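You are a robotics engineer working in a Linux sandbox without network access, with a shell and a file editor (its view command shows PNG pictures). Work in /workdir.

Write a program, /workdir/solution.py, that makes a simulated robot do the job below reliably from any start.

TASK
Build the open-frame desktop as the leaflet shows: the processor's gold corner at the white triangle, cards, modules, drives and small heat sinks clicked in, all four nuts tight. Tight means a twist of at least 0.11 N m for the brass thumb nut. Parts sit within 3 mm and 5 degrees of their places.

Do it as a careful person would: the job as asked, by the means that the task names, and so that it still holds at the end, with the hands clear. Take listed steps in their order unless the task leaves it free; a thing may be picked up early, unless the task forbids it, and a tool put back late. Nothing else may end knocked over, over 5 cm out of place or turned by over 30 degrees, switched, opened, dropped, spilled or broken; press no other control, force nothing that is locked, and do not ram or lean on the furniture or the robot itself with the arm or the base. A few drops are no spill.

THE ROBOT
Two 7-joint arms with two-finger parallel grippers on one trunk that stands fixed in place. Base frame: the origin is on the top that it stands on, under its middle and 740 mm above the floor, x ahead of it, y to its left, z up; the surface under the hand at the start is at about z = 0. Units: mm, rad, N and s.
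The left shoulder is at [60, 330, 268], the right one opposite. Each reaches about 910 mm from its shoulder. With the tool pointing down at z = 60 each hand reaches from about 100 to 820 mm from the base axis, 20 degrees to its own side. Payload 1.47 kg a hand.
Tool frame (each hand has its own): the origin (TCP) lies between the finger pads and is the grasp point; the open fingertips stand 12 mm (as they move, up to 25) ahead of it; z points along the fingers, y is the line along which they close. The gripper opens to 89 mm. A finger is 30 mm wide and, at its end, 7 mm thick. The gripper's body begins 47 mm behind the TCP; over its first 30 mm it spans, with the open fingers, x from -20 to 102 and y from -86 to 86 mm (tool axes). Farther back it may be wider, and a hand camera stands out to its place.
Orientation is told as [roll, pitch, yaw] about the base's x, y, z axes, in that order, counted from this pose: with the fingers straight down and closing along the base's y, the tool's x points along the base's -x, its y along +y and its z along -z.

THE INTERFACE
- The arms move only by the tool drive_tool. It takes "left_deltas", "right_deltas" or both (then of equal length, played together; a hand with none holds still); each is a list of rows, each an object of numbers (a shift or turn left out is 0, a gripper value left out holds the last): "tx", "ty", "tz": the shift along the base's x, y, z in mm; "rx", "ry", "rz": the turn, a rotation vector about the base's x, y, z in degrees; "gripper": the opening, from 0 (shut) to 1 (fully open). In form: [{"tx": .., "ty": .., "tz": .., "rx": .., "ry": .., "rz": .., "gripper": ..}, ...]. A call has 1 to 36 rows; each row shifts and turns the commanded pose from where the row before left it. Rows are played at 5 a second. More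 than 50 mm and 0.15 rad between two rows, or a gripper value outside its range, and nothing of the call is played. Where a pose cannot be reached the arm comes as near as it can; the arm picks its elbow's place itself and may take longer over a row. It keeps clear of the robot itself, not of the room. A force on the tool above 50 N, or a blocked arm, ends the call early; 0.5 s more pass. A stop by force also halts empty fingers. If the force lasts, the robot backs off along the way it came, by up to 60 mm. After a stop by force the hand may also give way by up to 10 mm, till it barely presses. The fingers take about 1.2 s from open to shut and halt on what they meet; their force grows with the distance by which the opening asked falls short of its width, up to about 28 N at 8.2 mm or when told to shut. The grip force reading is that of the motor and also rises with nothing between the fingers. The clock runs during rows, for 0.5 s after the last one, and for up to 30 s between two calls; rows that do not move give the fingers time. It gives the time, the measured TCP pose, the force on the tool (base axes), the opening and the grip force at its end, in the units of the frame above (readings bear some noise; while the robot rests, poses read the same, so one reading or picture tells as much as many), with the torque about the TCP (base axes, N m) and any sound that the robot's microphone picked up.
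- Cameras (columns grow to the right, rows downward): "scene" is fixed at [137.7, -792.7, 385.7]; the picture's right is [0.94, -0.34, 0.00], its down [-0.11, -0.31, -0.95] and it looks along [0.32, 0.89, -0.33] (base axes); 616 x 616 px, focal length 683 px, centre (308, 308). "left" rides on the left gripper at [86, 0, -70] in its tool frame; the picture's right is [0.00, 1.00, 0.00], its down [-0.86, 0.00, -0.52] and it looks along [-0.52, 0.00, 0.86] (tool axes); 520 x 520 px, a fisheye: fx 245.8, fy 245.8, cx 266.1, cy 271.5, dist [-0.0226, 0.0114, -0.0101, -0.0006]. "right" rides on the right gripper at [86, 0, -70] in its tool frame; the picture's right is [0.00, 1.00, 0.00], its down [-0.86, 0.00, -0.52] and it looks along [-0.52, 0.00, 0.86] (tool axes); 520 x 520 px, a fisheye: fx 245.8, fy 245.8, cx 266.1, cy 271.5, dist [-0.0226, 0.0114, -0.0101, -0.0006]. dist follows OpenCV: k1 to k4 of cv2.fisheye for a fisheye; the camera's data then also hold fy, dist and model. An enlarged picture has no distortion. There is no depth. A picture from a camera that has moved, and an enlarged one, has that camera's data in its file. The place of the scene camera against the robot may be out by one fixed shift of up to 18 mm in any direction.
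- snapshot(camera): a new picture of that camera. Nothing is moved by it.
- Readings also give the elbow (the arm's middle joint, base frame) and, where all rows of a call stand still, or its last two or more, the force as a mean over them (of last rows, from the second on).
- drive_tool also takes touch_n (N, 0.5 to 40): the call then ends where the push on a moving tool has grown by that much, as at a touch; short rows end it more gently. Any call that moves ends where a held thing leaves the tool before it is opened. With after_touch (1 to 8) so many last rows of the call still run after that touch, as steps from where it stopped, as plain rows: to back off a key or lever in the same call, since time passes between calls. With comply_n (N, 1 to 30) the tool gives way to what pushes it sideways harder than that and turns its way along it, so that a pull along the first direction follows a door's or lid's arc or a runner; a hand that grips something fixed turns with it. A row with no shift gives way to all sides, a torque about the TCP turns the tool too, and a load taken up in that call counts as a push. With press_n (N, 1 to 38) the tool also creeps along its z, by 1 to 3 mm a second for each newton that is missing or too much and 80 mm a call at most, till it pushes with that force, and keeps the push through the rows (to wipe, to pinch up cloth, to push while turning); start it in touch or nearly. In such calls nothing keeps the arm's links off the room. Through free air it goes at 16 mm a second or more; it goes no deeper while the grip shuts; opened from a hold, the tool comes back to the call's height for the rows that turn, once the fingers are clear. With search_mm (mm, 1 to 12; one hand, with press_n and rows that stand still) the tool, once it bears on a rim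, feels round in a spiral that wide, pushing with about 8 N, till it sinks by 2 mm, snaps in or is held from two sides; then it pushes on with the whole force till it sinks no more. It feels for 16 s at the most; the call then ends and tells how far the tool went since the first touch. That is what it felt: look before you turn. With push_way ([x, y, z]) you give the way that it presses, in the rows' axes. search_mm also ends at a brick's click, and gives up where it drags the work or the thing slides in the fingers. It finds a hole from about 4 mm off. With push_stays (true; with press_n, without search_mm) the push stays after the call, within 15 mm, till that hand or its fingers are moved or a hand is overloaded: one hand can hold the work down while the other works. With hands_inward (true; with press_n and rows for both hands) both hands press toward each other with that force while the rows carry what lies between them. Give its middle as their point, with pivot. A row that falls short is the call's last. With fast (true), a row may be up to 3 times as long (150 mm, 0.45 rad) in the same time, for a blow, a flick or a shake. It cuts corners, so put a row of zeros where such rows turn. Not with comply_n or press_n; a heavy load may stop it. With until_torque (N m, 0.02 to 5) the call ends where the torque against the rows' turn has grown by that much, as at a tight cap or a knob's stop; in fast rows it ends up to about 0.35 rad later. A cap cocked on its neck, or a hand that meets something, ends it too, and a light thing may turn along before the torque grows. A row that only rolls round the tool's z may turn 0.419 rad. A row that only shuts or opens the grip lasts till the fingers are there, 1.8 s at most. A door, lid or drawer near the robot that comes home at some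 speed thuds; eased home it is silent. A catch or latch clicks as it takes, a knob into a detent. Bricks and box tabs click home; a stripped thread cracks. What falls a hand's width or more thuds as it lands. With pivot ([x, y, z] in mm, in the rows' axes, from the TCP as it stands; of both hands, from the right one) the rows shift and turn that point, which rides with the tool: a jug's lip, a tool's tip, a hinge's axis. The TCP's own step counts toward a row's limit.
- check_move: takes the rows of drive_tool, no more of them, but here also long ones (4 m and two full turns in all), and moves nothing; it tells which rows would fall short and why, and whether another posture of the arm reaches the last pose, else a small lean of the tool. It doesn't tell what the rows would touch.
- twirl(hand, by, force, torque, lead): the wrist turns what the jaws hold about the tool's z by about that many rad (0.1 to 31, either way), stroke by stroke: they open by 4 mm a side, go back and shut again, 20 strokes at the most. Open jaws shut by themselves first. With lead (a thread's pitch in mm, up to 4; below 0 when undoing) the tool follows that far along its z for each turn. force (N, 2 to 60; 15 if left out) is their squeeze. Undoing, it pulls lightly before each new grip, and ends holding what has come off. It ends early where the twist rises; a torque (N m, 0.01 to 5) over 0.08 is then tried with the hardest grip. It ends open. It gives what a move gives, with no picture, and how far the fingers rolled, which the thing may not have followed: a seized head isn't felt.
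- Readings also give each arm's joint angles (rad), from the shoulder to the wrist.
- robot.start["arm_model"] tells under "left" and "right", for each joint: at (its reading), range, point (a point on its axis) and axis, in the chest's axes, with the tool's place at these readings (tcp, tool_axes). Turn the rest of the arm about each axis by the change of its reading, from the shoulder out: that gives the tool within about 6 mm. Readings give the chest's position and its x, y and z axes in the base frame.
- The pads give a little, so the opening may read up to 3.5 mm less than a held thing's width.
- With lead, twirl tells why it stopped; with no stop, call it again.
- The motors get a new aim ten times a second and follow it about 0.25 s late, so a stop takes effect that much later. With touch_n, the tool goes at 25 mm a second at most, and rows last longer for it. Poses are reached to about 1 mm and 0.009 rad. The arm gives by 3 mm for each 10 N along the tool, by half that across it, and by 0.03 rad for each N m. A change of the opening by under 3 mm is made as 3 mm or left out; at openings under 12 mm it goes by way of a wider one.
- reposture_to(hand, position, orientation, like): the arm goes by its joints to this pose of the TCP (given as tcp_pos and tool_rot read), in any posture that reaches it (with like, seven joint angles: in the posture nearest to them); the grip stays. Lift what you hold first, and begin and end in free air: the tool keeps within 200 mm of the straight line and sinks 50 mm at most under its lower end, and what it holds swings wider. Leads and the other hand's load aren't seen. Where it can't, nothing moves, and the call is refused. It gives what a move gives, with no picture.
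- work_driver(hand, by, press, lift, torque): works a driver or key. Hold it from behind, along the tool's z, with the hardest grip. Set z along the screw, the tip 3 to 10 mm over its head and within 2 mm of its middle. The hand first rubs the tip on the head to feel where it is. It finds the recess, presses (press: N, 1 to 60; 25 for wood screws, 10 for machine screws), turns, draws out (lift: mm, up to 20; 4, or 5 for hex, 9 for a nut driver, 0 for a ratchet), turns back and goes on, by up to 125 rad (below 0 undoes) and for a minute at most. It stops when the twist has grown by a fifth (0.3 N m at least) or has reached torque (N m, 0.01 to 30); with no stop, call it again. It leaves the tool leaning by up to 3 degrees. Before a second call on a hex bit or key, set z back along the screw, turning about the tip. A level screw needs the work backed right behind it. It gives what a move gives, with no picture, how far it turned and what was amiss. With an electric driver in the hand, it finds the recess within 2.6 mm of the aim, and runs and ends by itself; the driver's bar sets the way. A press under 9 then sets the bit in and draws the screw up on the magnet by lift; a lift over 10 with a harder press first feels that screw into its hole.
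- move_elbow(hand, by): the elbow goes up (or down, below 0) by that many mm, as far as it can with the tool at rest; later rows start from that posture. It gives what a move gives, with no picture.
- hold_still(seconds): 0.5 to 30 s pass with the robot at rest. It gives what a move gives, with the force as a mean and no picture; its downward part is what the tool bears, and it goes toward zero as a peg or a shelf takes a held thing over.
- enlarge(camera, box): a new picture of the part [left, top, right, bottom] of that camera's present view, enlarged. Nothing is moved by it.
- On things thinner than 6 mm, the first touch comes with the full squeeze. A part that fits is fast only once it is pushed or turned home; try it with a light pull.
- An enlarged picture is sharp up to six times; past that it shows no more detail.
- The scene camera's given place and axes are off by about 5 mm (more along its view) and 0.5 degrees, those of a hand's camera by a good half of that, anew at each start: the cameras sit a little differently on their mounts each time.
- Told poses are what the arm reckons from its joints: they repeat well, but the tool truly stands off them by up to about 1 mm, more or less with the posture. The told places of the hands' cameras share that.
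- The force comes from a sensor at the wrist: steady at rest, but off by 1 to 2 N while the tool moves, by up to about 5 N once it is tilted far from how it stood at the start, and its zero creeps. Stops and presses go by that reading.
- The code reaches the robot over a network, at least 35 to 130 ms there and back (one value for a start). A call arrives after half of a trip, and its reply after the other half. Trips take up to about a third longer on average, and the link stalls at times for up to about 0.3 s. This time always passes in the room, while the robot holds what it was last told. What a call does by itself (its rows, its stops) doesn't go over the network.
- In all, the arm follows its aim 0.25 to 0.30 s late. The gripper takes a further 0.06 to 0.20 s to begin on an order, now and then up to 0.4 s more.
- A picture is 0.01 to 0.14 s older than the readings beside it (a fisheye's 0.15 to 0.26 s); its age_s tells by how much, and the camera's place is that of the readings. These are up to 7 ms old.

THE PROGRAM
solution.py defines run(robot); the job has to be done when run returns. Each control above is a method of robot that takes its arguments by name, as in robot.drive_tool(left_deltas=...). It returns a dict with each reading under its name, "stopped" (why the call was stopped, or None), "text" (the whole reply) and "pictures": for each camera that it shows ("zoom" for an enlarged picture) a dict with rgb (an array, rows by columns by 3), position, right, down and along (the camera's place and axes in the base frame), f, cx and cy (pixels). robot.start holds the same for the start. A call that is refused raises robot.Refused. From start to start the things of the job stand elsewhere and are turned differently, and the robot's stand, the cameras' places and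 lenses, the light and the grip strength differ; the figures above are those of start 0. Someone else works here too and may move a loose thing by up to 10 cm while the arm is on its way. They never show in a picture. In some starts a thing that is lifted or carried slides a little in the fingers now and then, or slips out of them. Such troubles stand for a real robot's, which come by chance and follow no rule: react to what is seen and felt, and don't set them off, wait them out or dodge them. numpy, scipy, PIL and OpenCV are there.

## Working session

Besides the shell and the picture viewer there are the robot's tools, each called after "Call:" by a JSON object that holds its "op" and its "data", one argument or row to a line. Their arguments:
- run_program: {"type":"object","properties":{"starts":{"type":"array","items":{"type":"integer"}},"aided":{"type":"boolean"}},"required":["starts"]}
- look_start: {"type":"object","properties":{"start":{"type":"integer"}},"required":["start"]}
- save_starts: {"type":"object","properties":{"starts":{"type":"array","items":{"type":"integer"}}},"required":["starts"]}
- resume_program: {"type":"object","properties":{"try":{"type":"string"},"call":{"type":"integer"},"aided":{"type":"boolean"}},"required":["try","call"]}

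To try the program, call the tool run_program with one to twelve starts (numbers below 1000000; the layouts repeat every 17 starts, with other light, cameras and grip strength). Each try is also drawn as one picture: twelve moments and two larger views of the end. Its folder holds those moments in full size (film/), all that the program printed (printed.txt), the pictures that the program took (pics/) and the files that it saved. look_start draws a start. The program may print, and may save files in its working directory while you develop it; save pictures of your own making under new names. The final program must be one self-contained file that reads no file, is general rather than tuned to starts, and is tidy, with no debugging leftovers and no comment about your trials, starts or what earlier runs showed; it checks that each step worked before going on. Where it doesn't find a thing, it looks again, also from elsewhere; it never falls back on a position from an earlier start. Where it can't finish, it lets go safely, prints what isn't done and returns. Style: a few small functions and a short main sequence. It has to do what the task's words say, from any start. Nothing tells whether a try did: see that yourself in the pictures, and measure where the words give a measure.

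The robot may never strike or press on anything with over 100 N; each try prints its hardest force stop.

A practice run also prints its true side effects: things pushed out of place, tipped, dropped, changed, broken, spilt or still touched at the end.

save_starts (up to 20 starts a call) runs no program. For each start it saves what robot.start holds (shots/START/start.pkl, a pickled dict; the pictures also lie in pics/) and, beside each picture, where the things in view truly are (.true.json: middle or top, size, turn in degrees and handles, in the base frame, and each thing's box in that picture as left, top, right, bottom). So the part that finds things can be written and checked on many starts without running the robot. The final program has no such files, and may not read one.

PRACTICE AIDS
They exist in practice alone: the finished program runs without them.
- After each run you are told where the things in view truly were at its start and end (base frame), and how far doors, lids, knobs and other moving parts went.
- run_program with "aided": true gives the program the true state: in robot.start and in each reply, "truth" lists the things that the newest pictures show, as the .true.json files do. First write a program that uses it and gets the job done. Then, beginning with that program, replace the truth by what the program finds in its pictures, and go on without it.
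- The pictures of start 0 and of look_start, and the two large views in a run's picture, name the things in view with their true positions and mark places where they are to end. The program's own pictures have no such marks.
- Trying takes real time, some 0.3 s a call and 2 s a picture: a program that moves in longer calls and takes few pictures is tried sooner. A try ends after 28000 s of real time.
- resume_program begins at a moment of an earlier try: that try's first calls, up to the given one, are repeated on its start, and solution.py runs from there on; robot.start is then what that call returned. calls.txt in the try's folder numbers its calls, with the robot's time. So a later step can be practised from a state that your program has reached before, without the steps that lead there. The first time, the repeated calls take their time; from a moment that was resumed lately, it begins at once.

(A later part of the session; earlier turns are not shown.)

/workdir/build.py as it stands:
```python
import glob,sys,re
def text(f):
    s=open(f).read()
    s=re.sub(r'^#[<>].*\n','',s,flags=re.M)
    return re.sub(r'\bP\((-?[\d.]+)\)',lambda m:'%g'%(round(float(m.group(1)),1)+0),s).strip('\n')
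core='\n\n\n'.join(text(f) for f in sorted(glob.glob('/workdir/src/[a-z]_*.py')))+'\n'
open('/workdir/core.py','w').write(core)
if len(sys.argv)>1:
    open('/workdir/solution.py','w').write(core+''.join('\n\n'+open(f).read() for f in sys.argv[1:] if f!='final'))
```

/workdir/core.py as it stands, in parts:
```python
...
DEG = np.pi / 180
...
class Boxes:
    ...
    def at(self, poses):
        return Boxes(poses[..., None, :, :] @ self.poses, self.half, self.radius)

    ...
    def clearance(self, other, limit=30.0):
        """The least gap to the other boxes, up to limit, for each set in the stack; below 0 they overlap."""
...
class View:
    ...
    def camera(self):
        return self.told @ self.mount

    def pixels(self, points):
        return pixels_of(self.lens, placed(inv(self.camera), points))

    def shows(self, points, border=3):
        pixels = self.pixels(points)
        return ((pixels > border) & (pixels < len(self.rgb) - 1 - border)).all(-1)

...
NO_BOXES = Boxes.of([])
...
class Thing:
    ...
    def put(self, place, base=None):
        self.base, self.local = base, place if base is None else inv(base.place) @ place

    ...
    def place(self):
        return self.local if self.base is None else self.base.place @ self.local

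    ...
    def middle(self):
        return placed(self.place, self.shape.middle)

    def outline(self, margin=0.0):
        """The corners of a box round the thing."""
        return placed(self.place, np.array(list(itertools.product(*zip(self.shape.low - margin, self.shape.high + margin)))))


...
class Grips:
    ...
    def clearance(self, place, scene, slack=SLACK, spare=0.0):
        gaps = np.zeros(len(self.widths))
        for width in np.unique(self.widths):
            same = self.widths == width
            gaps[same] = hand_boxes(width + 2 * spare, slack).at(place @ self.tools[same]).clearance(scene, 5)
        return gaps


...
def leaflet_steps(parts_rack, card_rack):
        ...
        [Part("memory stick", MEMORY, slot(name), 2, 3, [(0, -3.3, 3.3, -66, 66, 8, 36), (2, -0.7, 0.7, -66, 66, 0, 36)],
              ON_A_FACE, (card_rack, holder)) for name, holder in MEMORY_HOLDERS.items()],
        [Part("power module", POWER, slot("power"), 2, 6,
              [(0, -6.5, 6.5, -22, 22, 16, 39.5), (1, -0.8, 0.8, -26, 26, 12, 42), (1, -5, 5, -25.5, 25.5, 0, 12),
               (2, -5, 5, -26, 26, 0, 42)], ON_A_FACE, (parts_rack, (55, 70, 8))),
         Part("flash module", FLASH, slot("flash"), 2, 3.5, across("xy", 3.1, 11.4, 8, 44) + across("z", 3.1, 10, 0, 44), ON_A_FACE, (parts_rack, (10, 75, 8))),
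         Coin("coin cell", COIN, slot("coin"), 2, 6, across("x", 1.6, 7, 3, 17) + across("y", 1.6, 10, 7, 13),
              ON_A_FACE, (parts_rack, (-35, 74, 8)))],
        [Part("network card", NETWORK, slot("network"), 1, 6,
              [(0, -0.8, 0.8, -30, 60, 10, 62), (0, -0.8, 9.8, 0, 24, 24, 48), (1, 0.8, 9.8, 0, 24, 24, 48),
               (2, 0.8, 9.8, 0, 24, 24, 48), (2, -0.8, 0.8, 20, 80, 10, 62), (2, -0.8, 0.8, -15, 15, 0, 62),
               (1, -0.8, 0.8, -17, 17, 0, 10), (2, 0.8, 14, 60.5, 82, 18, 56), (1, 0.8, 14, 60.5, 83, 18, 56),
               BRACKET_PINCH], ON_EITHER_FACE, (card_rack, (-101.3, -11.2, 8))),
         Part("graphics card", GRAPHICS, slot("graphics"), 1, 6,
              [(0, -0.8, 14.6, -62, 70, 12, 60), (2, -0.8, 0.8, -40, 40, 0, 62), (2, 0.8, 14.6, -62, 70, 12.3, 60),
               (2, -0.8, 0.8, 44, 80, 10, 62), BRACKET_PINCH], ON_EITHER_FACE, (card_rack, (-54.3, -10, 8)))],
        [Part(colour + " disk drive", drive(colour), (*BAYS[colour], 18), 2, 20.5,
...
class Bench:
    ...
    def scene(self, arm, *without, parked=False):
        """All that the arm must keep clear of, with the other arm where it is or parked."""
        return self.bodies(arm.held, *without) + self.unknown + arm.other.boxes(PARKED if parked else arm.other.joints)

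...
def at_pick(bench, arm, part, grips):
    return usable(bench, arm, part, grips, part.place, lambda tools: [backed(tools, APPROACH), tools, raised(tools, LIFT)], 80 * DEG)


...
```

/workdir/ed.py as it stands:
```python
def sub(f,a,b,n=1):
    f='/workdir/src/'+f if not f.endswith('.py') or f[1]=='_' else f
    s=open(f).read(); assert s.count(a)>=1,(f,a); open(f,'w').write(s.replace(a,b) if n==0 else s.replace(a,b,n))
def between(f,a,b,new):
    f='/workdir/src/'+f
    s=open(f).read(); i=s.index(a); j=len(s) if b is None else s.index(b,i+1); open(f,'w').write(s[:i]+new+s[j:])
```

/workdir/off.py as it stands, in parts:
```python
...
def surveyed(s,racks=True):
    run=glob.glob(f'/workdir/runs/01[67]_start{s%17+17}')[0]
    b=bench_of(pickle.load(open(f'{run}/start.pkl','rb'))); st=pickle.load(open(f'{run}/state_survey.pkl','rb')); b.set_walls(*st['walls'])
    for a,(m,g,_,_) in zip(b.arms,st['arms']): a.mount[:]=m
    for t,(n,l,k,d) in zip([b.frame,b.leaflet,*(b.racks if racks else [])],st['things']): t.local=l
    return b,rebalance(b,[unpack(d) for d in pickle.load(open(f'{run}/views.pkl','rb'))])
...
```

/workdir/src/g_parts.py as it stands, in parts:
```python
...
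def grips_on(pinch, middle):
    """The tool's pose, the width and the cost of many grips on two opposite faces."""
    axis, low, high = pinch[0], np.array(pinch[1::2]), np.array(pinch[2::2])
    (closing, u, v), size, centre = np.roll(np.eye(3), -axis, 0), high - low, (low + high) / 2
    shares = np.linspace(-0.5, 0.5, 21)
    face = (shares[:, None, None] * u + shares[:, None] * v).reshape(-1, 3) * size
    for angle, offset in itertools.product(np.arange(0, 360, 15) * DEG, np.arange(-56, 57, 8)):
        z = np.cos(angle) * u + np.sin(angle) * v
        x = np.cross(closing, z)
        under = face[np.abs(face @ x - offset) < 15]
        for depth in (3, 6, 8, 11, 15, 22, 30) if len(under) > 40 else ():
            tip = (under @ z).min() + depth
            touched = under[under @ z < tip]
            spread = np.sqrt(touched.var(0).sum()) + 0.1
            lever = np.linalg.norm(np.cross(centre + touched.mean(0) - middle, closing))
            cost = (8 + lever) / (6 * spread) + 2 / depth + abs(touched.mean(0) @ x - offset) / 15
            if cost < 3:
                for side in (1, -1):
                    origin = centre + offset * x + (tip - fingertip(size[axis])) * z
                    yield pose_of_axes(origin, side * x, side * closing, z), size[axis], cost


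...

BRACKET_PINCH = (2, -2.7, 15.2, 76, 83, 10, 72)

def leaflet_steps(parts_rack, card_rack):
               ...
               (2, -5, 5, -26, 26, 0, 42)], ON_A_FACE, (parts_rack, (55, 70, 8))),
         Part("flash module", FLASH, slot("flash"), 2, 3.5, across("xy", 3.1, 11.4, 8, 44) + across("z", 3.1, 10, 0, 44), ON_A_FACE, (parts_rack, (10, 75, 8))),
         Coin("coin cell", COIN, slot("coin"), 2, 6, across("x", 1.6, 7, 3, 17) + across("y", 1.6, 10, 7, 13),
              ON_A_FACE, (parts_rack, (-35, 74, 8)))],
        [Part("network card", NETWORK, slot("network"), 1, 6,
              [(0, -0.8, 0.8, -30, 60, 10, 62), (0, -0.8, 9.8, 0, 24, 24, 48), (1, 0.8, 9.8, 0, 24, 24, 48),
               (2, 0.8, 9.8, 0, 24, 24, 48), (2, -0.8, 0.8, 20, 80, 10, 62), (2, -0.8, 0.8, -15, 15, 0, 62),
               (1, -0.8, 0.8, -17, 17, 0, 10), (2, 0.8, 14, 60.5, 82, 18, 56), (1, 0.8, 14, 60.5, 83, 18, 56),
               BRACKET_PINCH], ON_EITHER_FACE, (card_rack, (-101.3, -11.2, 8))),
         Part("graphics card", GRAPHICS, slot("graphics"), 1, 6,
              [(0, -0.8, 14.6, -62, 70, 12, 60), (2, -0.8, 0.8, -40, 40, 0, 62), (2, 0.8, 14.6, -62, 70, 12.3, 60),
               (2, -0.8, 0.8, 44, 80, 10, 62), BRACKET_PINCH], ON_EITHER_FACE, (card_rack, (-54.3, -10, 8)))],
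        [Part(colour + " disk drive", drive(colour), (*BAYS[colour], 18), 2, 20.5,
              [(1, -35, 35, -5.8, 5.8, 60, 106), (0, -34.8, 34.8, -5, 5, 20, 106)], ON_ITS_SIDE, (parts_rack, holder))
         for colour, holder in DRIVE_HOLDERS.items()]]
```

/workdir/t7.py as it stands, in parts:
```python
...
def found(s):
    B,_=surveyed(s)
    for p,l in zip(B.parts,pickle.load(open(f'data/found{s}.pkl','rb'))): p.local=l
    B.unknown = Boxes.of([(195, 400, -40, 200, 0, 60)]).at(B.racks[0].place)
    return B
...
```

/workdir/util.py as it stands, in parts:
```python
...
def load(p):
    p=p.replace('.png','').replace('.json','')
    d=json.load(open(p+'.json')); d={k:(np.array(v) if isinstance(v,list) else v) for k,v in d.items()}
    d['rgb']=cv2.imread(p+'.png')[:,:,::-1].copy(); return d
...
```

```bash
cd /workdir && cat src/k_work.py src/l_main.py; cat t7.py off.py exp.py exp_all.py
```

```text
# ---------------------------------------------------------------- handling parts

def measure(thing, view, spread, wide, others, axes=np.eye(4), stretch=0.0, rivals=()):
    """A thing's pose and quality of fit in one view."""
    def fitted(guess, leeway):
        return fit(thing.shape, guess, [view], np.array(leeway), others, axes, stretch=stretch)

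    return refit(fitted, thing.place, spread, wide, rivals)


def is_near(part, place, shift, turn):
    """Tells whether the part is within a shift and a turn of a place."""
    step = step_between(place @ pose(part.shape.middle), part.place @ pose(part.shape.middle))
    return np.linalg.norm(step[:3]) < shift and np.linalg.norm(step[3:]) < turn


def take(bench, arm, part, grip, joints):
    """Closes the hand on a part that lies ready or that the other hand shows."""
    width, expected = grip.widths[0], part.place
    arm.open_to(width + 2 * SLACK)
    arm.travel(joints, bench.scene(arm))
    others = bench.sights(part) + [(hand_shape(round(arm.other.gap)), arm.other.place)]
    height, tilt = (1.5, 0.015) if arm.other.held or part.strayed else (0.4, 0.005)
    place, quality = measure(part, arm.look_at(part.outline(8)), [1.5, 1.5, height, tilt, tilt, 0.03],
                             [4, 4, 2 * height, 0.04, 0.04, 0.08], others, stretch=part.stretch)
    part.put(place, part.base)
    if quality < 0.1 or not is_near(part, expected, 7, 0.3):
        raise Trouble(f"the {part.name} is no longer where it was")
    tool = place @ grip.tools[0]
    if not (arm.slide(backed(tool, 45), speed=80) and arm.slide(tool, speed=20, touch_n=5)):
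        arm.slide(backed(arm.place, 0.5))
    short = placed(inv(arm.place), tool[:3, 3])[2]
    if part.body.at(place).clearance(between_fingers(width).at(backed(tool, short + 1.5))) < 0:
        arm.open_to(0)
        if max(0.25, width - 4) < arm.gap < width + 4.5:
            arm.held, arm.held_gap = part, arm.gap
            part.put(backed(arm.place, -short) @ inv(grip.tools[0]), arm)
            return
    withdraw(arm, max(width, arm.gap - SLACK))
    part.grips.costs += np.abs(part.grips.tools - grip.tools[0])[:, :3, :3].max((1, 2)) < 0.3
    raise Trouble(f"the fingers missed the {part.name}")


def withdraw(arm, width):
    """Opens the hand and takes it back."""
    arm.held = None
    arm.open_to(width + 2 * SLACK)
    arm.slide(backed(arm.place, APPROACH), speed=100)


def check_hold(bench, arm):
    """Measures how the part sits in the hand, where it may have slid or turned. Tells whether that is about as it was."""
    part, expected, closing = arm.held, arm.held.place, arm.place[:3, 1]
    pads, down = pose(placed(arm.place, (fingertip(arm.gap) - 8) * Z)), closing[2] * closing - Z
    slid = np.array([pads @ pose(way * down, turn * closing) @ inv(pads) @ expected
                     for way, turn in itertools.product((0, 6, 12, 18, 24), (-0.2, 0, 0.2))])
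    rivals = [*slid[part.body.at(slid).clearance(between_fingers(arm.gap).at(arm.place)) < 0], *(expected @ turn for turn in part.lookalikes)]
    view = arm.look_at(part.outline(8))
    place, quality = measure(part, view, [0.7, 0.3, 1.2, 0.008, 0.015, 0.008], [4, 0.4, 4, 0.012, 0.12, 0.012],
                             bench.sights(part), arm.place, part.stretch, rivals)
    if quality > 0.1:
        part.put(part.marked(place, view), arm)
    return is_near(part, expected, 6, 0.15)


def check_frame(bench, arm, seat):
    """Measures where the frame stands, by the camera that is to guide the part."""
    frame = bench.frame
    points = frame.shape.edges[0]
    view = arm.look_at(placed(frame.place, points[np.linalg.norm(points - seat[:3, 3], axis=1) < 75]), 115)
    frame.put(measure(frame, view, [1.2, 1.2, 0.6, 0.003, 0.003, 0.005], [4, 4, 0.6, 0.003, 0.003, 0.02], bench.sights(frame))[0])


def pick(bench, part):
    """Finds the part and lifts it."""
    locate(bench, part)
    arm, (grip, *_) = choose(bench, part, [(arm, at_pick(bench, arm, part, part.grips)[0]) for arm in bench.arms])
    usable_grip, joints = at_pick(bench, arm, part, grip)
    if np.isinf(usable_grip.costs[0]):
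        raise Trouble(f"the {part.name} is out of reach")
    bench.park(arm.other)
    take(bench, arm, part, grip, joints[0])
    start, idle = arm.place, arm.force
    pull = 4.5 if min(part.body.at(part.place).clearance(rack.body.at(rack.place)) for rack in bench.racks) < 2 else 15
    if not arm.slide(raised(start, 22), speed=25, touch_n=pull) or idle[2] - arm.force[2] > pull - 1.5:
        arm.slide(start, speed=25, touch_n=10)
        part.put(part.place)
        withdraw(arm, arm.gap)
        raise Trouble(f"the {part.name} sticks")
    arm.slide(raised(start, LIFT), speed=80)


def held_grip(arm):
    return Grips(inv(arm.held.local)[None], np.array([arm.gap + 1]), np.zeros(1))


def hand_over(bench, giver, grip):
    part = giver.held
    give_joints, take_joints = meeting(bench, giver, part, grip)
    bench.go(giver, give_joints)
    if check_hold(bench, giver):
        take(bench, giver.other, part, grip, take_joints)
        withdraw(giver, giver.gap)


def regrip(bench, part):
    """Passes the part from hand to hand till it is held so that it can go in."""
    for _ in range(5):
        arm = part.base
        check_hold(bench, arm)
        _, (_, *onward) = choose(bench, part, [(arm, held_grip(arm))])
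        if not onward:
            return
        hand_over(bench, arm, onward[0])
    raise Trouble(f"the {part.name} keeps changing hands")


def lay_down(bench, arm):
    """Puts what the hand holds on a free spot of the table."""
    hand, scene = arm.hand(), bench.scene(arm, parked=True)
    spots = pose(RNG.uniform((170, -350, 0), (480, 550, 0), (400, 3)))
    spots = spots[np.argsort(-Boxes.of([(-30, 30, -30, 30, 45, 50)]).at(spots).clearance(scene, 90).round())[:40]]
    reach = (hand.poses[:, 2, 3] + hand.extent()[:, 2]).max()
    tools = spots @ downward(reach * Z, RNG.uniform(-np.pi, np.pi, len(spots)))
    joints, found = arm.postures([raised(tools, 25), tools], hand, scene, 15)
    if not found.any():
        raise Trouble(f"there is no room to put the {arm.held.name} down")
    bench.go(arm, joints[found.argmax()])
    arm.lower(40)
    arm.lose()
    withdraw(arm, arm.gap + 20)


# ---------------------------------------------------------------- setting parts in

def height_above(bench, part, seat):
    return part.middle[2] - placed(bench.frame.place @ seat, part.shape.middle)[2]


def offer(bench, arm):
    """Brings the held part just above its seat, and gives that seat."""
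    part = arm.held
    _, (seat,), (joints,) = at_seat(bench, arm, part, held_grip(arm))
    bench.go(arm, joints)
    for height in (8, 3):
        if not check_hold(bench, arm):
            arm.slide(raised(arm.place, part.depth + HOVER - height_above(bench, part, seat)), speed=50)
            raise Trouble(f"the {part.name} has moved in the fingers")
        check_frame(bench, arm, seat)
        arm.slide(raised(bench.frame.place @ seat, part.depth + height) @ inv(part.local), speed=3 * height, touch_n=4)
    return seat


def feel_in(bench, arm, seat):
    """Lowers the held part into its seat. It feels for the mouth if it lands on the rim, and rocks if it jams there."""
    part, clicks, mouth = arm.held, arm.clicks, raised(bench.frame.place @ seat, arm.held.depth)
    foot = np.r_[placed(mouth, part.shape.middle)[:2], bench.frame.place[2, 3] + part.seats[0, 2, 3] + part.depth]
    for way in (None, 2.5, Z, arm.place[:3, 1], 4, Z):
        if np.ndim(way):
            arm.rock(foot, 1.6 * DEG * way)
        elif way:
            arm.drive([{"tz": 0}] * 5, press_n=10, push_way=[0, 0, -1], search_mm=way)
        arm.lower(height_above(bench, part, seat) + 8)
        if arm.clicks > clicks or height_above(bench, part, seat) < part.entered:
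            return
    arm.slide(raised(arm.place, part.depth + HOVER - height_above(bench, part, seat)), speed=30)
    raise Trouble(f"the {part.name} does not go in")


def screw_down(arm, height):
    """Turns a nut down from a height above its seat. Tells whether it got tight there."""
    start = arm.place
    for _ in range(6):
        reply = arm.call("twirl", hand=arm.side, by=16, lead=0.7, torque=0.16)
        sunk = start[2, 3] - arm.place[2, 3]
        if "torque" in (reply["stopped"] or ""):
            return height - sunk < 3
        arm.slide(raised(start, -sunk - 0.3))
    return False


def press_home(bench, part):
    """Presses on the part with shut fingertips. Tells whether it clicked."""
    top = placed(bench.frame.place @ part.seats[0], part.shape.high * Z)
    tools = downward(top + (fingertip(0) + 5) * Z, np.arctan2(*part.place[1::-1, 0]) + np.arange(0, 360, 15) * DEG)
    crossing = np.abs(tools[:, :3, 0] @ part.place[:3, 0])
    for arm in sorted(bench.arms, key=lambda arm: np.linalg.norm(arm.place[:3, 3] - top)):
        scene = bench.scene(arm, part, parked=True)
        joints, found = arm.postures([raised(tools, 25), tools], hand_boxes(0), scene, 5)
        found &= (hand_boxes(0).at(raised(tools, -8)).clearance(scene) > 2) & (crossing > 0.6)
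        if found.any():
            best, clicks = np.argmin(np.where(found, np.abs(joints - arm.joints).max(1) - 3 * crossing, np.inf)), arm.clicks
            arm.open_to(0)
            bench.go(arm, joints[best])
            if arm.slide(tools[best], speed=40) and arm.lower(22):
                arm.press(42)
            arm.slide(raised(arm.place, 35), speed=60)
            return arm.clicks > clicks
    raise Trouble(f"no hand gets at the {part.name}")


def is_seated(bench, arm, part):
    """Tells whether the part shows at its place."""
    view, seat = arm.look_at(part.outline(8)), part.place
    place, quality = measure(part, view, [0.8, 0.8, 0.5, 0.008, 0.008, 0.01], [3, 3, 2, 0.08, 0.08, 0.06], bench.sights(part), stretch=part.stretch)
    part.put(part.marked(place, view))
    seated = quality > 0.15 and is_near(part, seat, 3, 4 * DEG)
    part.put(seat, bench.frame)
    return seated


def set_in(bench, arm):
    """Sets the held part into its seat, makes it fast and lets go."""
    part, clicks = arm.held, arm.clicks
    seat, width = offer(bench, arm), arm.gap
    feel_in(bench, arm, seat)
    if arm.clicks == clicks:
        arm.press(26 if part.clicks else 7)
    height, arm.held = height_above(bench, part, seat), None
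    part.put(bench.frame.place @ seat, bench.frame)
    part.strayed = True
    tight = isinstance(part, Nut) and screw_down(arm, height)
    withdraw(arm, width)
    if part.clicks:
        part.done = arm.clicks > clicks or press_home(bench, part) or press_home(bench, part)
    else:
        part.done = tight if isinstance(part, Nut) else height < 2.5 and is_seated(bench, arm, part)
    if not part.done:
        raise Trouble(f"the {part.name} is not home")


def install(bench, part):
    """Gets a part into its place, taking it up again from wherever a failed attempt has left it."""
    failures = 0
    for _ in range(7):
        try:
            if not isinstance(part.base, Arm):
                pick(bench, part)
            regrip(bench, part)
            set_in(bench, part.base)
            return
        except Trouble as trouble:
            print(f"{part.name}: {trouble}")
            failures = failures + 1 if isinstance(part.base, Arm) else 0
        if failures > 1:
            with contextlib.suppress(Trouble):
                lay_down(bench, part.base)
def is_covered(bench, part):
    """Tells whether another part lies on this one."""
    return any(part.body.at(raised(part.place, 15)).clearance(other.body.at(other.place)) < 0
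               and other.middle[2] > part.middle[2] for other in bench.parts if other is not part)


def run(robot):
    bench = Bench(robot)
    try:
        survey(bench)
        for step in bench.steps:
            for part in sorted(step, key=lambda part: is_covered(bench, part)):
                install(bench, part)
            if not all(part.done for part in step):
                break
    except Trouble as trouble:
        print(trouble)
    for arm in bench.arms:
        with contextlib.suppress(Trouble):
            if arm.held:
                lay_down(bench, arm)
            bench.park(arm)
    undone = [part.name for part in bench.parts if not part.done]
    print("Not done: " + ", ".join(undone) if undone else "The desktop is built.")
from off import *
import time,sys
def g(p,place,grip): t=place@grip.tools[0]; return 'w%.0f l%.0f'%(grip.widths[0],np.arccos(-t[2,2].clip(-1,1))/DEG)
def found(s):
    B,_=surveyed(s)
    for p,l in zip(B.parts,pickle.load(open(f'data/found{s}.pkl','rb'))): p.local=l
    B.unknown = Boxes.of([(195, 400, -40, 200, 0, 60)]).at(B.racks[0].place)
    return B
if __name__=='__main__':
  cache={}
  for s in map(int,sys.argv[2:]):
    B=found(s); o=[]; t00=time.time()
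    for p in [p for step in B.steps for p in sorted(step,key=lambda p:is_covered(B,p))]:
        if p.name in cache: p.grips=cache[p.name]
        if p.local is not None and (sys.argv[1]=='all' or any(k in p.name for k in sys.argv[1].split(','))):
            t0=time.time(); cache[p.name]=G=p.grips; d=''
            try:
                arm,ch=choose(B,p,[(a,at_pick(B,a,p,G)[0]) for a in B.arms]); grip=ch[0]; d=arm.side[0].upper()+g(p,p.place,grip)+' c%.1f'%grip.costs[0]
                while len(ch)>1:
                    arm.held=p; p.base=arm; p.local=inv(grip.tools[0]); meeting(B,arm,p,ch[1]); arm.held=None; arm=arm.other; arm.held=p; p.base=arm; p.local=inv(ch[1].tools[0])
                    ch[1].costs[:]=0; arm,ch=choose(B,p,[(arm,ch[1])]); grip=ch[0]; d+='>'+arm.side[0].upper()+'w%.0f'%grip.widths[0]
                    if len(d)>40: break
                c,seat,_=at_seat(B,arm,p,grip); d+=' %s c%.1f'%(g(p,seat[0],grip).split()[1],c[0])
            except Trouble as e: d+='FAIL '+str(e)[:12]
            for a in B.arms: a.held=None
            o.append('%s[%s]'%(p.name.split()[-1 if 'nut' in p.name or 'cooler' in p.name else 0][:3],d))
        p.put(B.frame.place@p.seats[0],B.frame)
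    print(s,*o,'%.0fs'%(time.time()-t00),flush=True)
"""offline benches: live(run) from a try's pictures, old(s) from the stored layouts"""
from dev import *
import os,types,functools
from core import *
import core as C
def truth(s):
    T={}
    for f in glob.glob(f'/workdir/shots/{s%17}/pics/*.true.json'):
        for t in json.load(open(f))['things']: T[t['name'],tuple(t['centre'])]=t
    for t in data(s%17)['truth'].values(): T[t['name'],tuple(t['centre'])]=t
    return list(T.values())
def err(T,p,place): return min([np.linalg.norm(placed(place,p.shape.middle)-t['centre']) for t in T if t['name'].endswith(p.name)] or [-1])
def bench_of(st): return Bench(types.SimpleNamespace(start=st))
def live(run,first=8,last=27):
    b=bench_of(pickle.load(open(f'/workdir/runs/{run}/start.pkl','rb'))); s=pickle.load(open(f'/workdir/runs/{run}/state_survey.pkl','rb'))
    b.set_walls(*s['walls'])
    for a,(m,g,_,_) in zip(b.arms,s['arms']): a.mount[:]=m
    for t,(n,l,k,d) in zip([b.frame,b.leaflet,*b.racks],s['things']): t.local=l
    calls=[l.split() for l in open(f'/workdir/runs/{run}/dev.txt') if ' repos ' in l]; V=[]
    for f in sorted(glob.glob(f'/workdir/runs/{run}/pics/*zoom*.png')):
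        n=int(os.path.basename(f).split('_')[0])
        if n>s['n']: continue
        side=[c[3] for c in calls if int(c[0])<n][-1]; a=b.arms[side=='r']; V.append((n,View(load(f),a.mount,a.gains))); a.gains=V[-1][1].gains
    return b,[v for n,v in sorted(V,key=lambda x:x[0])][first:last]
def old(s):
    M=mounts(); D=data(s); b=bench_of(pickle.load(open(f'/workdir/shots/{s}/start.pkl','rb'))); L=pickle.load(open(f'/workdir/data/lay{s}.pkl','rb'))
    for t,p in zip([b.frame,b.leaflet,*b.racks],L): t.put(p)
    V=[View(r[1],M[s,r[0]].copy(),riders=[(hand_shape(89),r[3])]) for r in D['survey']]
    b.set_walls(table_edge(V,0,b.leaflet.place[0,3]+120),table_edge(V,1,b.left-40)+6)
    return b,V
_sh={}
def shp(sol):
    k=pickle.dumps([r.round(2).tolist() for c,r in sol[:3]]+[len(sol)])
    if k not in _sh: _sh[k]=Shape([(c.replace('metal','steel'),r) for c,r in sol])
    return _sh[k]
def unpack(d):
    v=View.__new__(View); v.rgb=cv2.imdecode(d['jpg'],1); v.lens=d['lens']; v.told=d['told']; v.mount=d['mount']; v.gains=d['gains']; v.riders=[(shp(s),p) for s,p in d['riders']]; return v
def surveyed(s,racks=True):
    run=glob.glob(f'/workdir/runs/01[67]_start{s%17+17}')[0]
    b=bench_of(pickle.load(open(f'{run}/start.pkl','rb'))); st=pickle.load(open(f'{run}/state_survey.pkl','rb')); b.set_walls(*st['walls'])
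    for a,(m,g,_,_) in zip(b.arms,st['arms']): a.mount[:]=m
    for t,(n,l,k,d) in zip([b.frame,b.leaflet,*(b.racks if racks else [])],st['things']): t.local=l
    return b,rebalance(b,[unpack(d) for d in pickle.load(open(f'{run}/views.pkl','rb'))])
def mosaic(V,x0=-50,x1=720,y0=-520,y1=740,s=1.,z=0):
    U,W=np.meshgrid(np.arange(y1,y0,-1/s),np.arange(x1,x0,-1/s)); P=np.stack([W,U,0*U+z],-1); best=np.full(U.shape,1e9); out=np.zeros(U.shape+(3,))
    for v in V:
        px=v.pixels(P); c=np.linalg.norm((P-v.camera[:3,3])[...,:2],axis=-1)+1e6*~v.shows(P)+3e5*(px[...,1]>v.lens['cy']+.42*v.lens['f']); m=(c<best)&(c<1e6); out[m]=v.colours(px)[m]; best[m]=c[m]
    return out.clip(0,255).astype(np.uint8)
def rebalance(b,V):
    for v in V:
        a=min(b.arms,key=lambda a:np.abs(a.mount-v.mount).max()); v.gains=a.tint*table_gains(v.rgb*a.tint,.08)[1]
    return V
@functools.lru_cache()
def bench_at(run,tag='survey'):
    b=bench_of(pickle.load(open(f'/workdir/runs/{run}/start.pkl','rb'))); s=pickle.load(open(f'/workdir/runs/{run}/state_{tag}.pkl','rb'))
    things=[b.frame,b.leaflet,*b.racks,*b.parts]; bases=things+list(b.arms); b.set_walls(*s['walls']); b.unknown=Boxes(*s['unknown'])
    for a,(m,*_) in zip(b.arms,s['arms']): a.mount[:]=m
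    for t,(n,l,k,done) in zip(things,s['things']): t.local=l; t.base=None if k is None else bases[k]
    return b
def stored(run,k,who=None):
    t=[x for x in open(f'/workdir/runs/{run}/dev.txt').read().split('=====')[1:] if x.split()[0]==str(k)][0]; out=[]
    for w,n in re.findall(r'fit (\w+) #(\d+)',t):
        if who and w not in who: continue
        d=pickle.load(open(f'/workdir/runs/{run}/ov/{int(n):04d}_{w}.pkl','rb')); d['views']=rebalance(bench_at(run),[unpack(v) for v in d['views']]); d['others']=[(shp(s),p) for s,p in d['others']]; d['who']=w; d['n']=int(n); out.append(d)
    return out
def crop(v,S,T,size=260,g=.8,ov=False):
    u=v.pixels(placed(T,S.corners)); c=(u.max(0)+u.min(0))/2; h=int(min(260,np.ptp(u,axis=0).max()*.58))
    im=cv2.getRectSubPix(overlay(v,[(S,T)],g=g) if ov else gam((v.rgb*v.gains).clip(0,255),g),(2*h,2*h),tuple(c.tolist())); return cv2.resize(im,(size,size),interpolation=cv2.INTER_AREA)
import sys; sys.path.insert(0,'/workdir')
import devlog
_run=run
def run(robot):
    devlog.install(globals()); devlog.install_work(globals())
    _run(devlog.Spy(robot))
import sys; sys.path.insert(0,'/workdir')
import devlog, traceback
from devlog import log, r
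SURE=0.14
def run(robot):
    devlog.install(globals()); robot=devlog.Spy(robot)
    bench=Bench(robot); survey(bench); devlog.save_state(bench,'survey'); log('walls',bench.back,bench.left)
    for k,part in enumerate(bench.parts):
        log('=====',part.name); devlog.save_state(bench,k); arm=None
        try:
            locate(bench,part); arm=fetch(bench,part); seat=offer(bench,arm); S=bench.frame.place@seat
            def h(tag):
                d=step_between(S,part.place); log('HEIGHT',tag,r(d[:3]@bench.frame.place[:3,:3],1),'F',r(arm.force),'clicks',arm.clicks); return d[2]
            c0=arm.clicks
            arm.push(4,part.depth+8); z=h('touch')
            if isinstance(part,Nut):
                for i in range(5):
                    rep=arm.call('twirl',hand=arm.side,by=25,lead=0.7,torque=0.15); h('twirl')
                    if rep['stopped'] or 'rose' in rep['text'] or 'rises' in rep['text']: break
                part.put(S,bench.frame); withdraw(arm,18)
            else:
                if z>2.5: arm.push(9,z+8); z=h('9N')
                if z>max(2.5,part.depth-3):
                    arm.drive([{'tz':0}]*5,press_n=10,push_way=[0,0,-1],search_mm=3); z=h('search'); arm.call('hold_still',seconds=.5); arm.aim=arm.place; arm.push(3,3);h('after')
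                click=k not in (0,3,4)
                if click: arm.push(15,z+12); h('15N')
                check_hold(bench,arm); h('seen'); part.put(S,bench.frame); withdraw(arm,arm.gap)
                if click and arm.clicks==c0: log('PRESSED',press_home(bench,part))
            place,q=standing(bench,part); log('STANDING',r(step_between(S,place)*[1,1,1,57,57,57]),'q',r(q,2),'truth',devlog.near(part.name,placed(S,part.shape.middle)))
        except Trouble as e:
            log('FAILED',e)
            for a in bench.arms:
                if a.held:
                    a.slide(raised(a.place,60)); part.put(part.place); part.local=None; a.held=None; bench.go(a,a.parked); a.open_to(89)
    for a in bench.arms: bench.park(a)
    devlog.save_state(bench,'end')
def standing(bench,part):
    return fit(part.shape,part.place,views_round(bench,part.outline(10),230,1),np.array([1,1,2,.02,.02,.02]),bench.sights(part))
```

```bash
cd /workdir && export OMP_NUM_THREADS=1 OPENBLAS_NUM_THREADS=1 && python3 build.py && cat > t9.py <<'EOF'
from t7 import *
for s in map(int,sys.argv[1:]):
    B=found(s); p=[q for q in B.parts if q.name=='network card'][0]
    for q in B.parts[:B.parts.index(p)]: q.put(B.frame.place@q.seats[0],B.frame)
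    G=p.grips; print(s,'middle',p.middle.round(0),'x axis',p.place[:3,0].round(2),'y',p.place[:3,1].round(2),'z',p.place[:3,2].round(2),'left',B.left,'rack',B.racks[1].place[:3,3].round(0), 'lowest',p.outline()[:,2].min().round(1))
    tools=p.place@G.tools; lean=np.arccos(np.clip(-tools[:,2,2],-1,1)); up=lean<80*DEG
    arm=B.arms[0]
    for w in np.unique(G.widths):
        m=up&(G.widths==w)
        if not m.any(): continue
        out={}
        for n,sc in [('room',B.room),('table',B.room[[3]]),('rack',B.racks[1].body.at(B.racks[1].place)),('parts',sum((q.body.at(q.place) for q in B.parts if q is not p),NO_BOXES)),('all',B.scene(arm,p,parked=True))]:
            c=G[m].clearance(p.place,sc); out[n]=(int((c>0.8).sum()),round(float(c.max()),1))
        c=at_pick(B,arm,p,G[m])[0].costs
        print('  w%.1f'%w,m.sum(),out,'ok',np.isfinite(c).sum())
EOF
python3 t9.py 9 16 4 8
```

```text
9 middle [383. 517.  17.] x axis [ 0.08 -0.1  -0.99] y [-0.82  0.56 -0.13] z [ 0.57  0.82 -0.04] left 595.0 rack [386. 403.  -0.] lowest -0.9
  w22.5 26 {'room': (0, -19.4), 'table': (0, -19.4), 'rack': (0, -20.7), 'parts': (0, -18.2), 'all': (0, -25.2)} ok 0
  w34.0 4 {'room': (2, 5.0), 'table': (2, 5.0), 'rack': (0, -2.1), 'parts': (0, -28.6), 'all': (0, -28.6)} ok 0
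  w52.0 428 {'room': (130, 5.0), 'table': (307, 5.0), 'rack': (13, 5.0), 'parts': (306, 5.0), 'all': (0, 0.3)} ok 0
  w62.0 725 {'room': (245, 5.0), 'table': (402, 5.0), 'rack': (200, 5.0), 'parts': (251, 5.0), 'all': (2, 1.0)} ok 0
16 middle [366. 548.   8.] x axis [ 0.1  -0.14 -0.98] y [0.99 0.06 0.1 ] z [ 0.05 -0.99  0.14] left 596.0 rack [345. 409.  -0.] lowest -11.7
  w22.5 12 {'room': (0, -93.6), 'table': (0, -23.3), 'rack': (12, 5.0), 'parts': (12, 5.0), 'all': (0, -93.6)} ok 0
  w34.0 2 {'room': (0, -115.2), 'table': (0, -10.9), 'rack': (2, 5.0), 'parts': (2, 5.0), 'all': (0, -115.2)} ok 0
  w52.0 420 {'room': (0, -31.5), 'table': (204, 5.0), 'rack': (144, 5.0), 'parts': (412, 5.0), 'all': (0, -31.5)} ok 0
  w62.0 743 {'room': (0, -31.3), 'table': (38, 4.9), 'rack': (40, 5.0), 'parts': (676, 5.0), 'all': (0, -31.3)} ok 0
4 middle [303. 527.   9.] x axis [ 0.06 -0.17 -0.98] y [ 0.95 -0.29  0.11] z [-0.3  -0.94  0.14] left 596.0 rack [339. 385.   0.] lowest -12.2
  w1.6 110 {'room': (0, -23.4), 'table': (0, -23.4), 'rack': (0, -25.3), 'parts': (110, 5.0), 'all': (0, -25.3)} ok 0
  w10.6 111 {'room': (0, -36.6), 'table': (0, -36.6), 'rack': (0, -33.5), 'parts': (111, 5.0), 'all': (0, -36.6)} ok 0
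  w22.5 12 {'room': (0, -94.8), 'table': (0, -22.6), 'rack': (8, 5.0), 'parts': (12, 5.0), 'all': (0, -94.8)} ok 0
  w34.0 2 {'room': (0, -115.3), 'table': (0, -11.4), 'rack': (2, 5.0), 'parts': (2, 5.0), 'all': (0, -115.3)} ok 0
  w52.0 420 {'room': (30, 5.0), 'table': (218, 5.0), 'rack': (16, 5.0), 'parts': (420, 5.0), 'all': (1, 2.3)} ok 1
  w62.0 747 {'room': (10, 4.4), 'table': (51, 5.0), 'rack': (205, 5.0), 'parts': (706, 5.0), 'all': (8, 3.0)} ok 8
8 middle [138. 586.  12.] x axis [-0.04  0.06  1.  ] y [-0.02  1.   -0.06] z [-1.   -0.02 -0.04] left 695.0 rack [263. 520.  -0.] lowest -1.8
  w22.5 344 {'room': (14, 1.9), 'table': (285, 5.0), 'rack': (275, 5.0), 'parts': (322, 5.0), 'all': (13, 1.9)} ok 0
  w24.0 298 {'room': (220, 5.0), 'table': (246, 5.0), 'rack': (198, 5.0), 'parts': (224, 5.0), 'all': (130, 5.0)} ok 117
  w34.0 4 {'room': (0, -7.4), 'table': (0, -7.4), 'rack': (0, -15.1), 'parts': (0, -38.9), 'all': (0, -38.9)} ok 0
  w38.0 78 {'room': (34, 5.0), 'table': (65, 5.0), 'rack': (52, 5.0), 'parts': (60, 5.0), 'all': (20, 5.0)} ok 4
  w52.0 386 {'room': (19, 3.2), 'table': (30, 3.2), 'rack': (0, -0.4), 'parts': (318, 5.0), 'all': (0, -0.9)} ok 0
  w62.0 760 {'room': (33, 4.7), 'table': (56, 5.0), 'rack': (212, 5.0), 'parts': (394, 5.0), 'all': (6, 4.7)} ok 3
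```

```bash
cd /workdir && export OMP_NUM_THREADS=1 OPENBLAS_NUM_THREADS=1 && cat > t10.py <<'EOF'
from t7 import *
ims=[]
for s in map(int,sys.argv[1:]):
    B=found(s); _,V=surveyed(s); p=[q for q in B.parts if q.name=='network card'][0]
    vs=sorted([v for v in V if v.shows(p.middle,40)],key=lambda v:-v.lens['f']/np.linalg.norm(v.camera[:3,3]-p.middle))[:3]
    row=[]
    for v in (vs*3)[:3]:
        u=v.pixels(p.middle); h=int(130*v.lens['f']/np.linalg.norm(v.camera[:3,3]-p.middle))
        im=cv2.getRectSubPix(gam((v.rgb*v.gains).clip(0,255),.8),(2*h,2*h),tuple(u.tolist())); row.append(cv2.resize(im,(420,420),interpolation=cv2.INTER_CUBIC))
    ims.append(np.hstack(row))
cv2.imwrite('v/a.png',np.vstack(ims)[:,:,::-1])
EOF
python3 t10.py 9 16 4; ls shots/16/pics; cat shots/16/pics/*scene.true.json | python3 -c "
import json,sys
for t in json.load(sys.stdin)['things']:
    if 'card' in t['name']: print(t)"
```

```text
000_left.json
000_left.png
000_left.true.json
000_right.json
000_right.png
000_right.true.json
000_scene.json
000_scene.png
000_scene.true.json
{'name': 'network card', 'centre': [362.0, 547.0, 8.0], 'size': [18.0, 113.0, 72.0], 'yaw': -57.0, 'tilt': 81, 'foot_top_z': [-11.0, 27.0], 'box': [99, 220, 171, 239]}
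{'name': 'graphics card', 'centre': [526.0, 479.0, 8.0], 'size': [18.0, 149.0, 72.0], 'yaw': -117.0, 'tilt': 90, 'foot_top_z': [-2.0, 18.0], 'box': [207, 213, 244, 249]}
```

View /workdir/v/a.png

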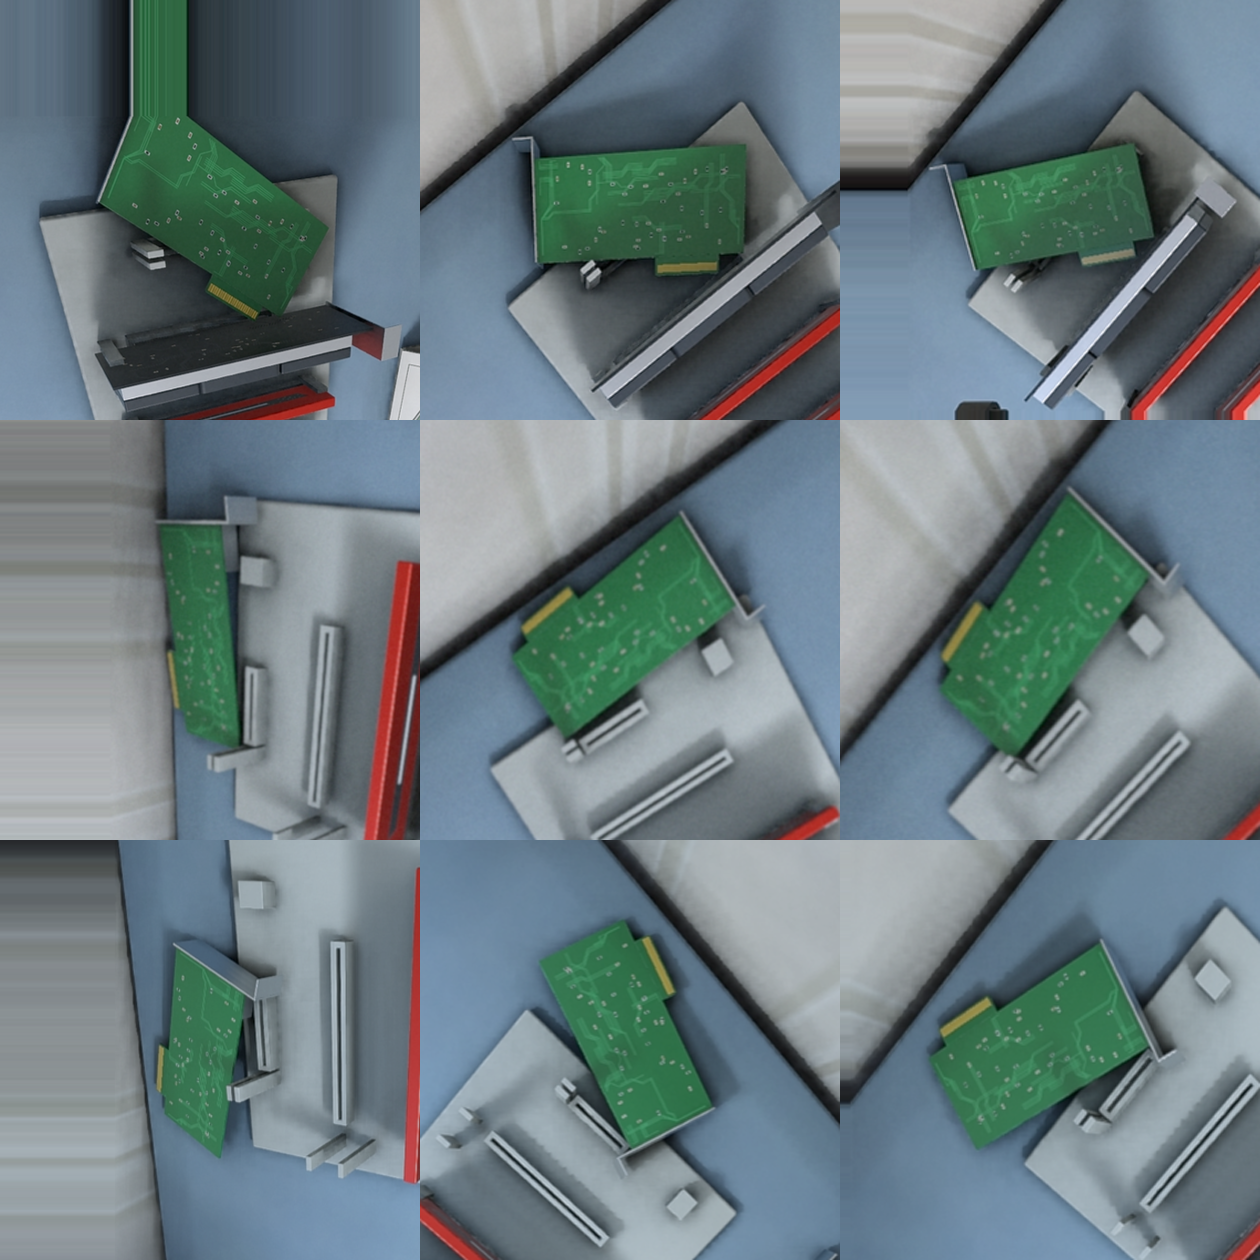

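```bash
cd /workdir && export OMP_NUM_THREADS=1 OPENBLAS_NUM_THREADS=1 && python3 - <<'EOF'
from ed import *
sub('g_parts.py',"BRACKET_PINCH = (2, -2.7, 15.2, 76, 83, 10, 72)","BRACKET_PINCHES = [(2, -2.7, 15.2, 76, 83, 10, 72), (2, -2.7, 15.2, 83, 92.5, 71, 72), (1, -2.7, 15.2, 82, 92.5, 62, 72)]")
sub('g_parts.py',"               BRACKET_PINCH], ON","               *BRACKET_PINCHES], ON")
sub('g_parts.py',"62), BRACKET_PINCH], ON","62), *BRACKET_PINCHES], ON")
sub('g_parts.py',"np.arange(-56, 57, 8)):","np.arange(-7, 8) * (8 if size @ (u + v) > 45 else 4)):")
sub('g_parts.py',"if cost < 3:","if cost < 3.6:")
EOF
python3 build.py; python3 t9.py 9 16 4 8; python3 t7.py card 4 8 9 16
```

```text
9 middle [383. 517.  17.] x axis [ 0.08 -0.1  -0.99] y [-0.82  0.56 -0.13] z [ 0.57  0.82 -0.04] left 595.0 rack [386. 403.  -0.] lowest -0.9
  w1.0 48 {'room': (0, -30.7), 'table': (6, 3.2), 'rack': (48, 5.0), 'parts': (48, 5.0), 'all': (0, -30.7)} ok 0
  w10.5 266 {'room': (0, -7.3), 'table': (53, 5.0), 'rack': (261, 5.0), 'parts': (266, 5.0), 'all': (0, -7.3)} ok 0
  w22.5 26 {'room': (0, -19.4), 'table': (0, -19.4), 'rack': (0, -20.7), 'parts': (0, -18.2), 'all': (0, -25.2)} ok 0
  w34.0 88 {'room': (46, 5.0), 'table': (56, 5.0), 'rack': (23, 5.0), 'parts': (0, -17.9), 'all': (0, -17.9)} ok 0
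  w52.0 464 {'room': (142, 5.0), 'table': (336, 5.0), 'rack': (16, 5.0), 'parts': (328, 5.0), 'all': (0, 0.3)} ok 0
  w62.0 1801 {'room': (543, 5.0), 'table': (985, 5.0), 'rack': (500, 5.0), 'parts': (733, 5.0), 'all': (8, 3.4)} ok 0
16 middle [366. 548.   8.] x axis [ 0.1  -0.14 -0.98] y [0.99 0.06 0.1 ] z [ 0.05 -0.99  0.14] left 596.0 rack [345. 409.  -0.] lowest -11.7
  w1.0 74 {'room': (11, 4.0), 'table': (31, 5.0), 'rack': (27, 5.0), 'parts': (44, 5.0), 'all': (3, 3.4)} ok 0
  w10.5 272 {'room': (97, 5.0), 'table': (141, 5.0), 'rack': (86, 5.0), 'parts': (272, 5.0), 'all': (50, 5.0)} ok 44
  w22.5 12 {'room': (0, -93.6), 'table': (0, -23.3), 'rack': (12, 5.0), 'parts': (12, 5.0), 'all': (0, -93.6)} ok 0
  w34.0 72 {'room': (0, -9.7), 'table': (0, 0.2), 'rack': (72, 5.0), 'parts': (72, 5.0), 'all': (0, -9.7)} ok 0
  w52.0 448 {'room': (0, -31.5), 'table': (227, 5.0), 'rack': (164, 5.0), 'parts': (439, 5.0), 'all': (0, -31.5)} ok 0
  w62.0 1859 {'room': (0, -30.7), 'table': (200, 5.0), 'rack': (182, 5.0), 'parts': (1661, 5.0), 'all': (0, -30.7)} ok 0
4 middle [303. 527.   9.] x axis [ 0.06 -0.17 -0.98] y [ 0.95 -0.29  0.11] z [-0.3  -0.94  0.14] left 596.0 rack [339. 385.   0.] lowest -12.2
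  w1.0 74 {'room': (35, 5.0), 'table': (35, 5.0), 'rack': (18, 5.0), 'parts': (49, 5.0), 'all': (14, 5.0)} ok 1
  w1.6 122 {'room': (0, -23.4), 'table': (0, -23.4), 'rack': (0, -25.3), 'parts': (122, 5.0), 'all': (0, -25.3)} ok 0
  w10.5 272 {'room': (124, 5.0), 'table': (144, 5.0), 'rack': (53, 5.0), 'parts': (272, 5.0), 'all': (40, 5.0)} ok 37
  w10.6 125 {'room': (0, -36.4), 'table': (0, -36.4), 'rack': (0, -33.3), 'parts': (125, 5.0), 'all': (0, -36.4)} ok 0
  w22.5 12 {'room': (0, -94.8), 'table': (0, -22.6), 'rack': (8, 5.0), 'parts': (12, 5.0), 'all': (0, -94.8)} ok 0
  w34.0 68 {'room': (0, -4.7), 'table': (0, -0.3), 'rack': (68, 5.0), 'parts': (68, 5.0), 'all': (0, -4.7)} ok 0
  w52.0 450 {'room': (33, 5.0), 'table': (242, 5.0), 'rack': (22, 5.0), 'parts': (450, 5.0), 'all': (2, 2.3)} ok 2
  w62.0 1857 {'room': (67, 5.0), 'table': (236, 5.0), 'rack': (539, 5.0), 'parts': (1740, 5.0), 'all': (59, 5.0)} ok 51
8 middle [138. 586.  12.] x axis [-0.04  0.06  1.  ] y [-0.02  1.   -0.06] z [-1.   -0.02 -0.04] left 695.0 rack [263. 520.  -0.] lowest -1.8
  w1.0 78 {'room': (1, 2.2), 'table': (5, 2.9), 'rack': (78, 5.0), 'parts': (78, 5.0), 'all': (1, 2.2)} ok 1
  w10.5 374 {'room': (0, -7.3), 'table': (113, 5.0), 'rack': (360, 5.0), 'parts': (370, 5.0), 'all': (0, -7.3)} ok 0
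  w22.5 376 {'room': (15, 1.9), 'table': (311, 5.0), 'rack': (298, 5.0), 'parts': (350, 5.0), 'all': (14, 1.9)} ok 0
  w24.0 738 {'room': (539, 5.0), 'table': (617, 5.0), 'rack': (511, 5.0), 'parts': (547, 5.0), 'all': (317, 5.0)} ok 236
  w34.0 72 {'room': (1, 2.8), 'table': (1, 2.8), 'rack': (0, -7.0), 'parts': (0, -12.8), 'all': (0, -12.8)} ok 0
  w38.0 206 {'room': (81, 5.0), 'table': (169, 5.0), 'rack': (148, 5.0), 'parts': (166, 5.0), 'all': (48, 5.0)} ok 11
  w52.0 414 {'room': (23, 3.2), 'table': (40, 3.2), 'rack': (0, -0.4), 'parts': (334, 5.0), 'all': (0, -0.9)} ok 0
  w62.0 1879 {'room': (132, 5.0), 'table': (249, 5.0), 'rack': (646, 5.0), 'parts': (1054, 5.0), 'all': (41, 5.0)} ok 14
4 net[Lw10 l9 c3.8>Rw11 l0 c1.0] gra[Lw48 l1 c1.3>Rw15 l0 c1.5] 8s
8 net[Lw24 l47 c4.3 l45 c8.5] gra[Lw15 l1 c0.9 l0 c1.7] 3s
9 net[FAIL no grip gets] gra[Lw15 l1 c0.9 l0 c1.7] 1s
16 net[Lw10 l9 c3.8>Rw11 l15 c1.6] gra[Lw48 l1 c1.2>Rw15 l0 c1.5] 3s
```

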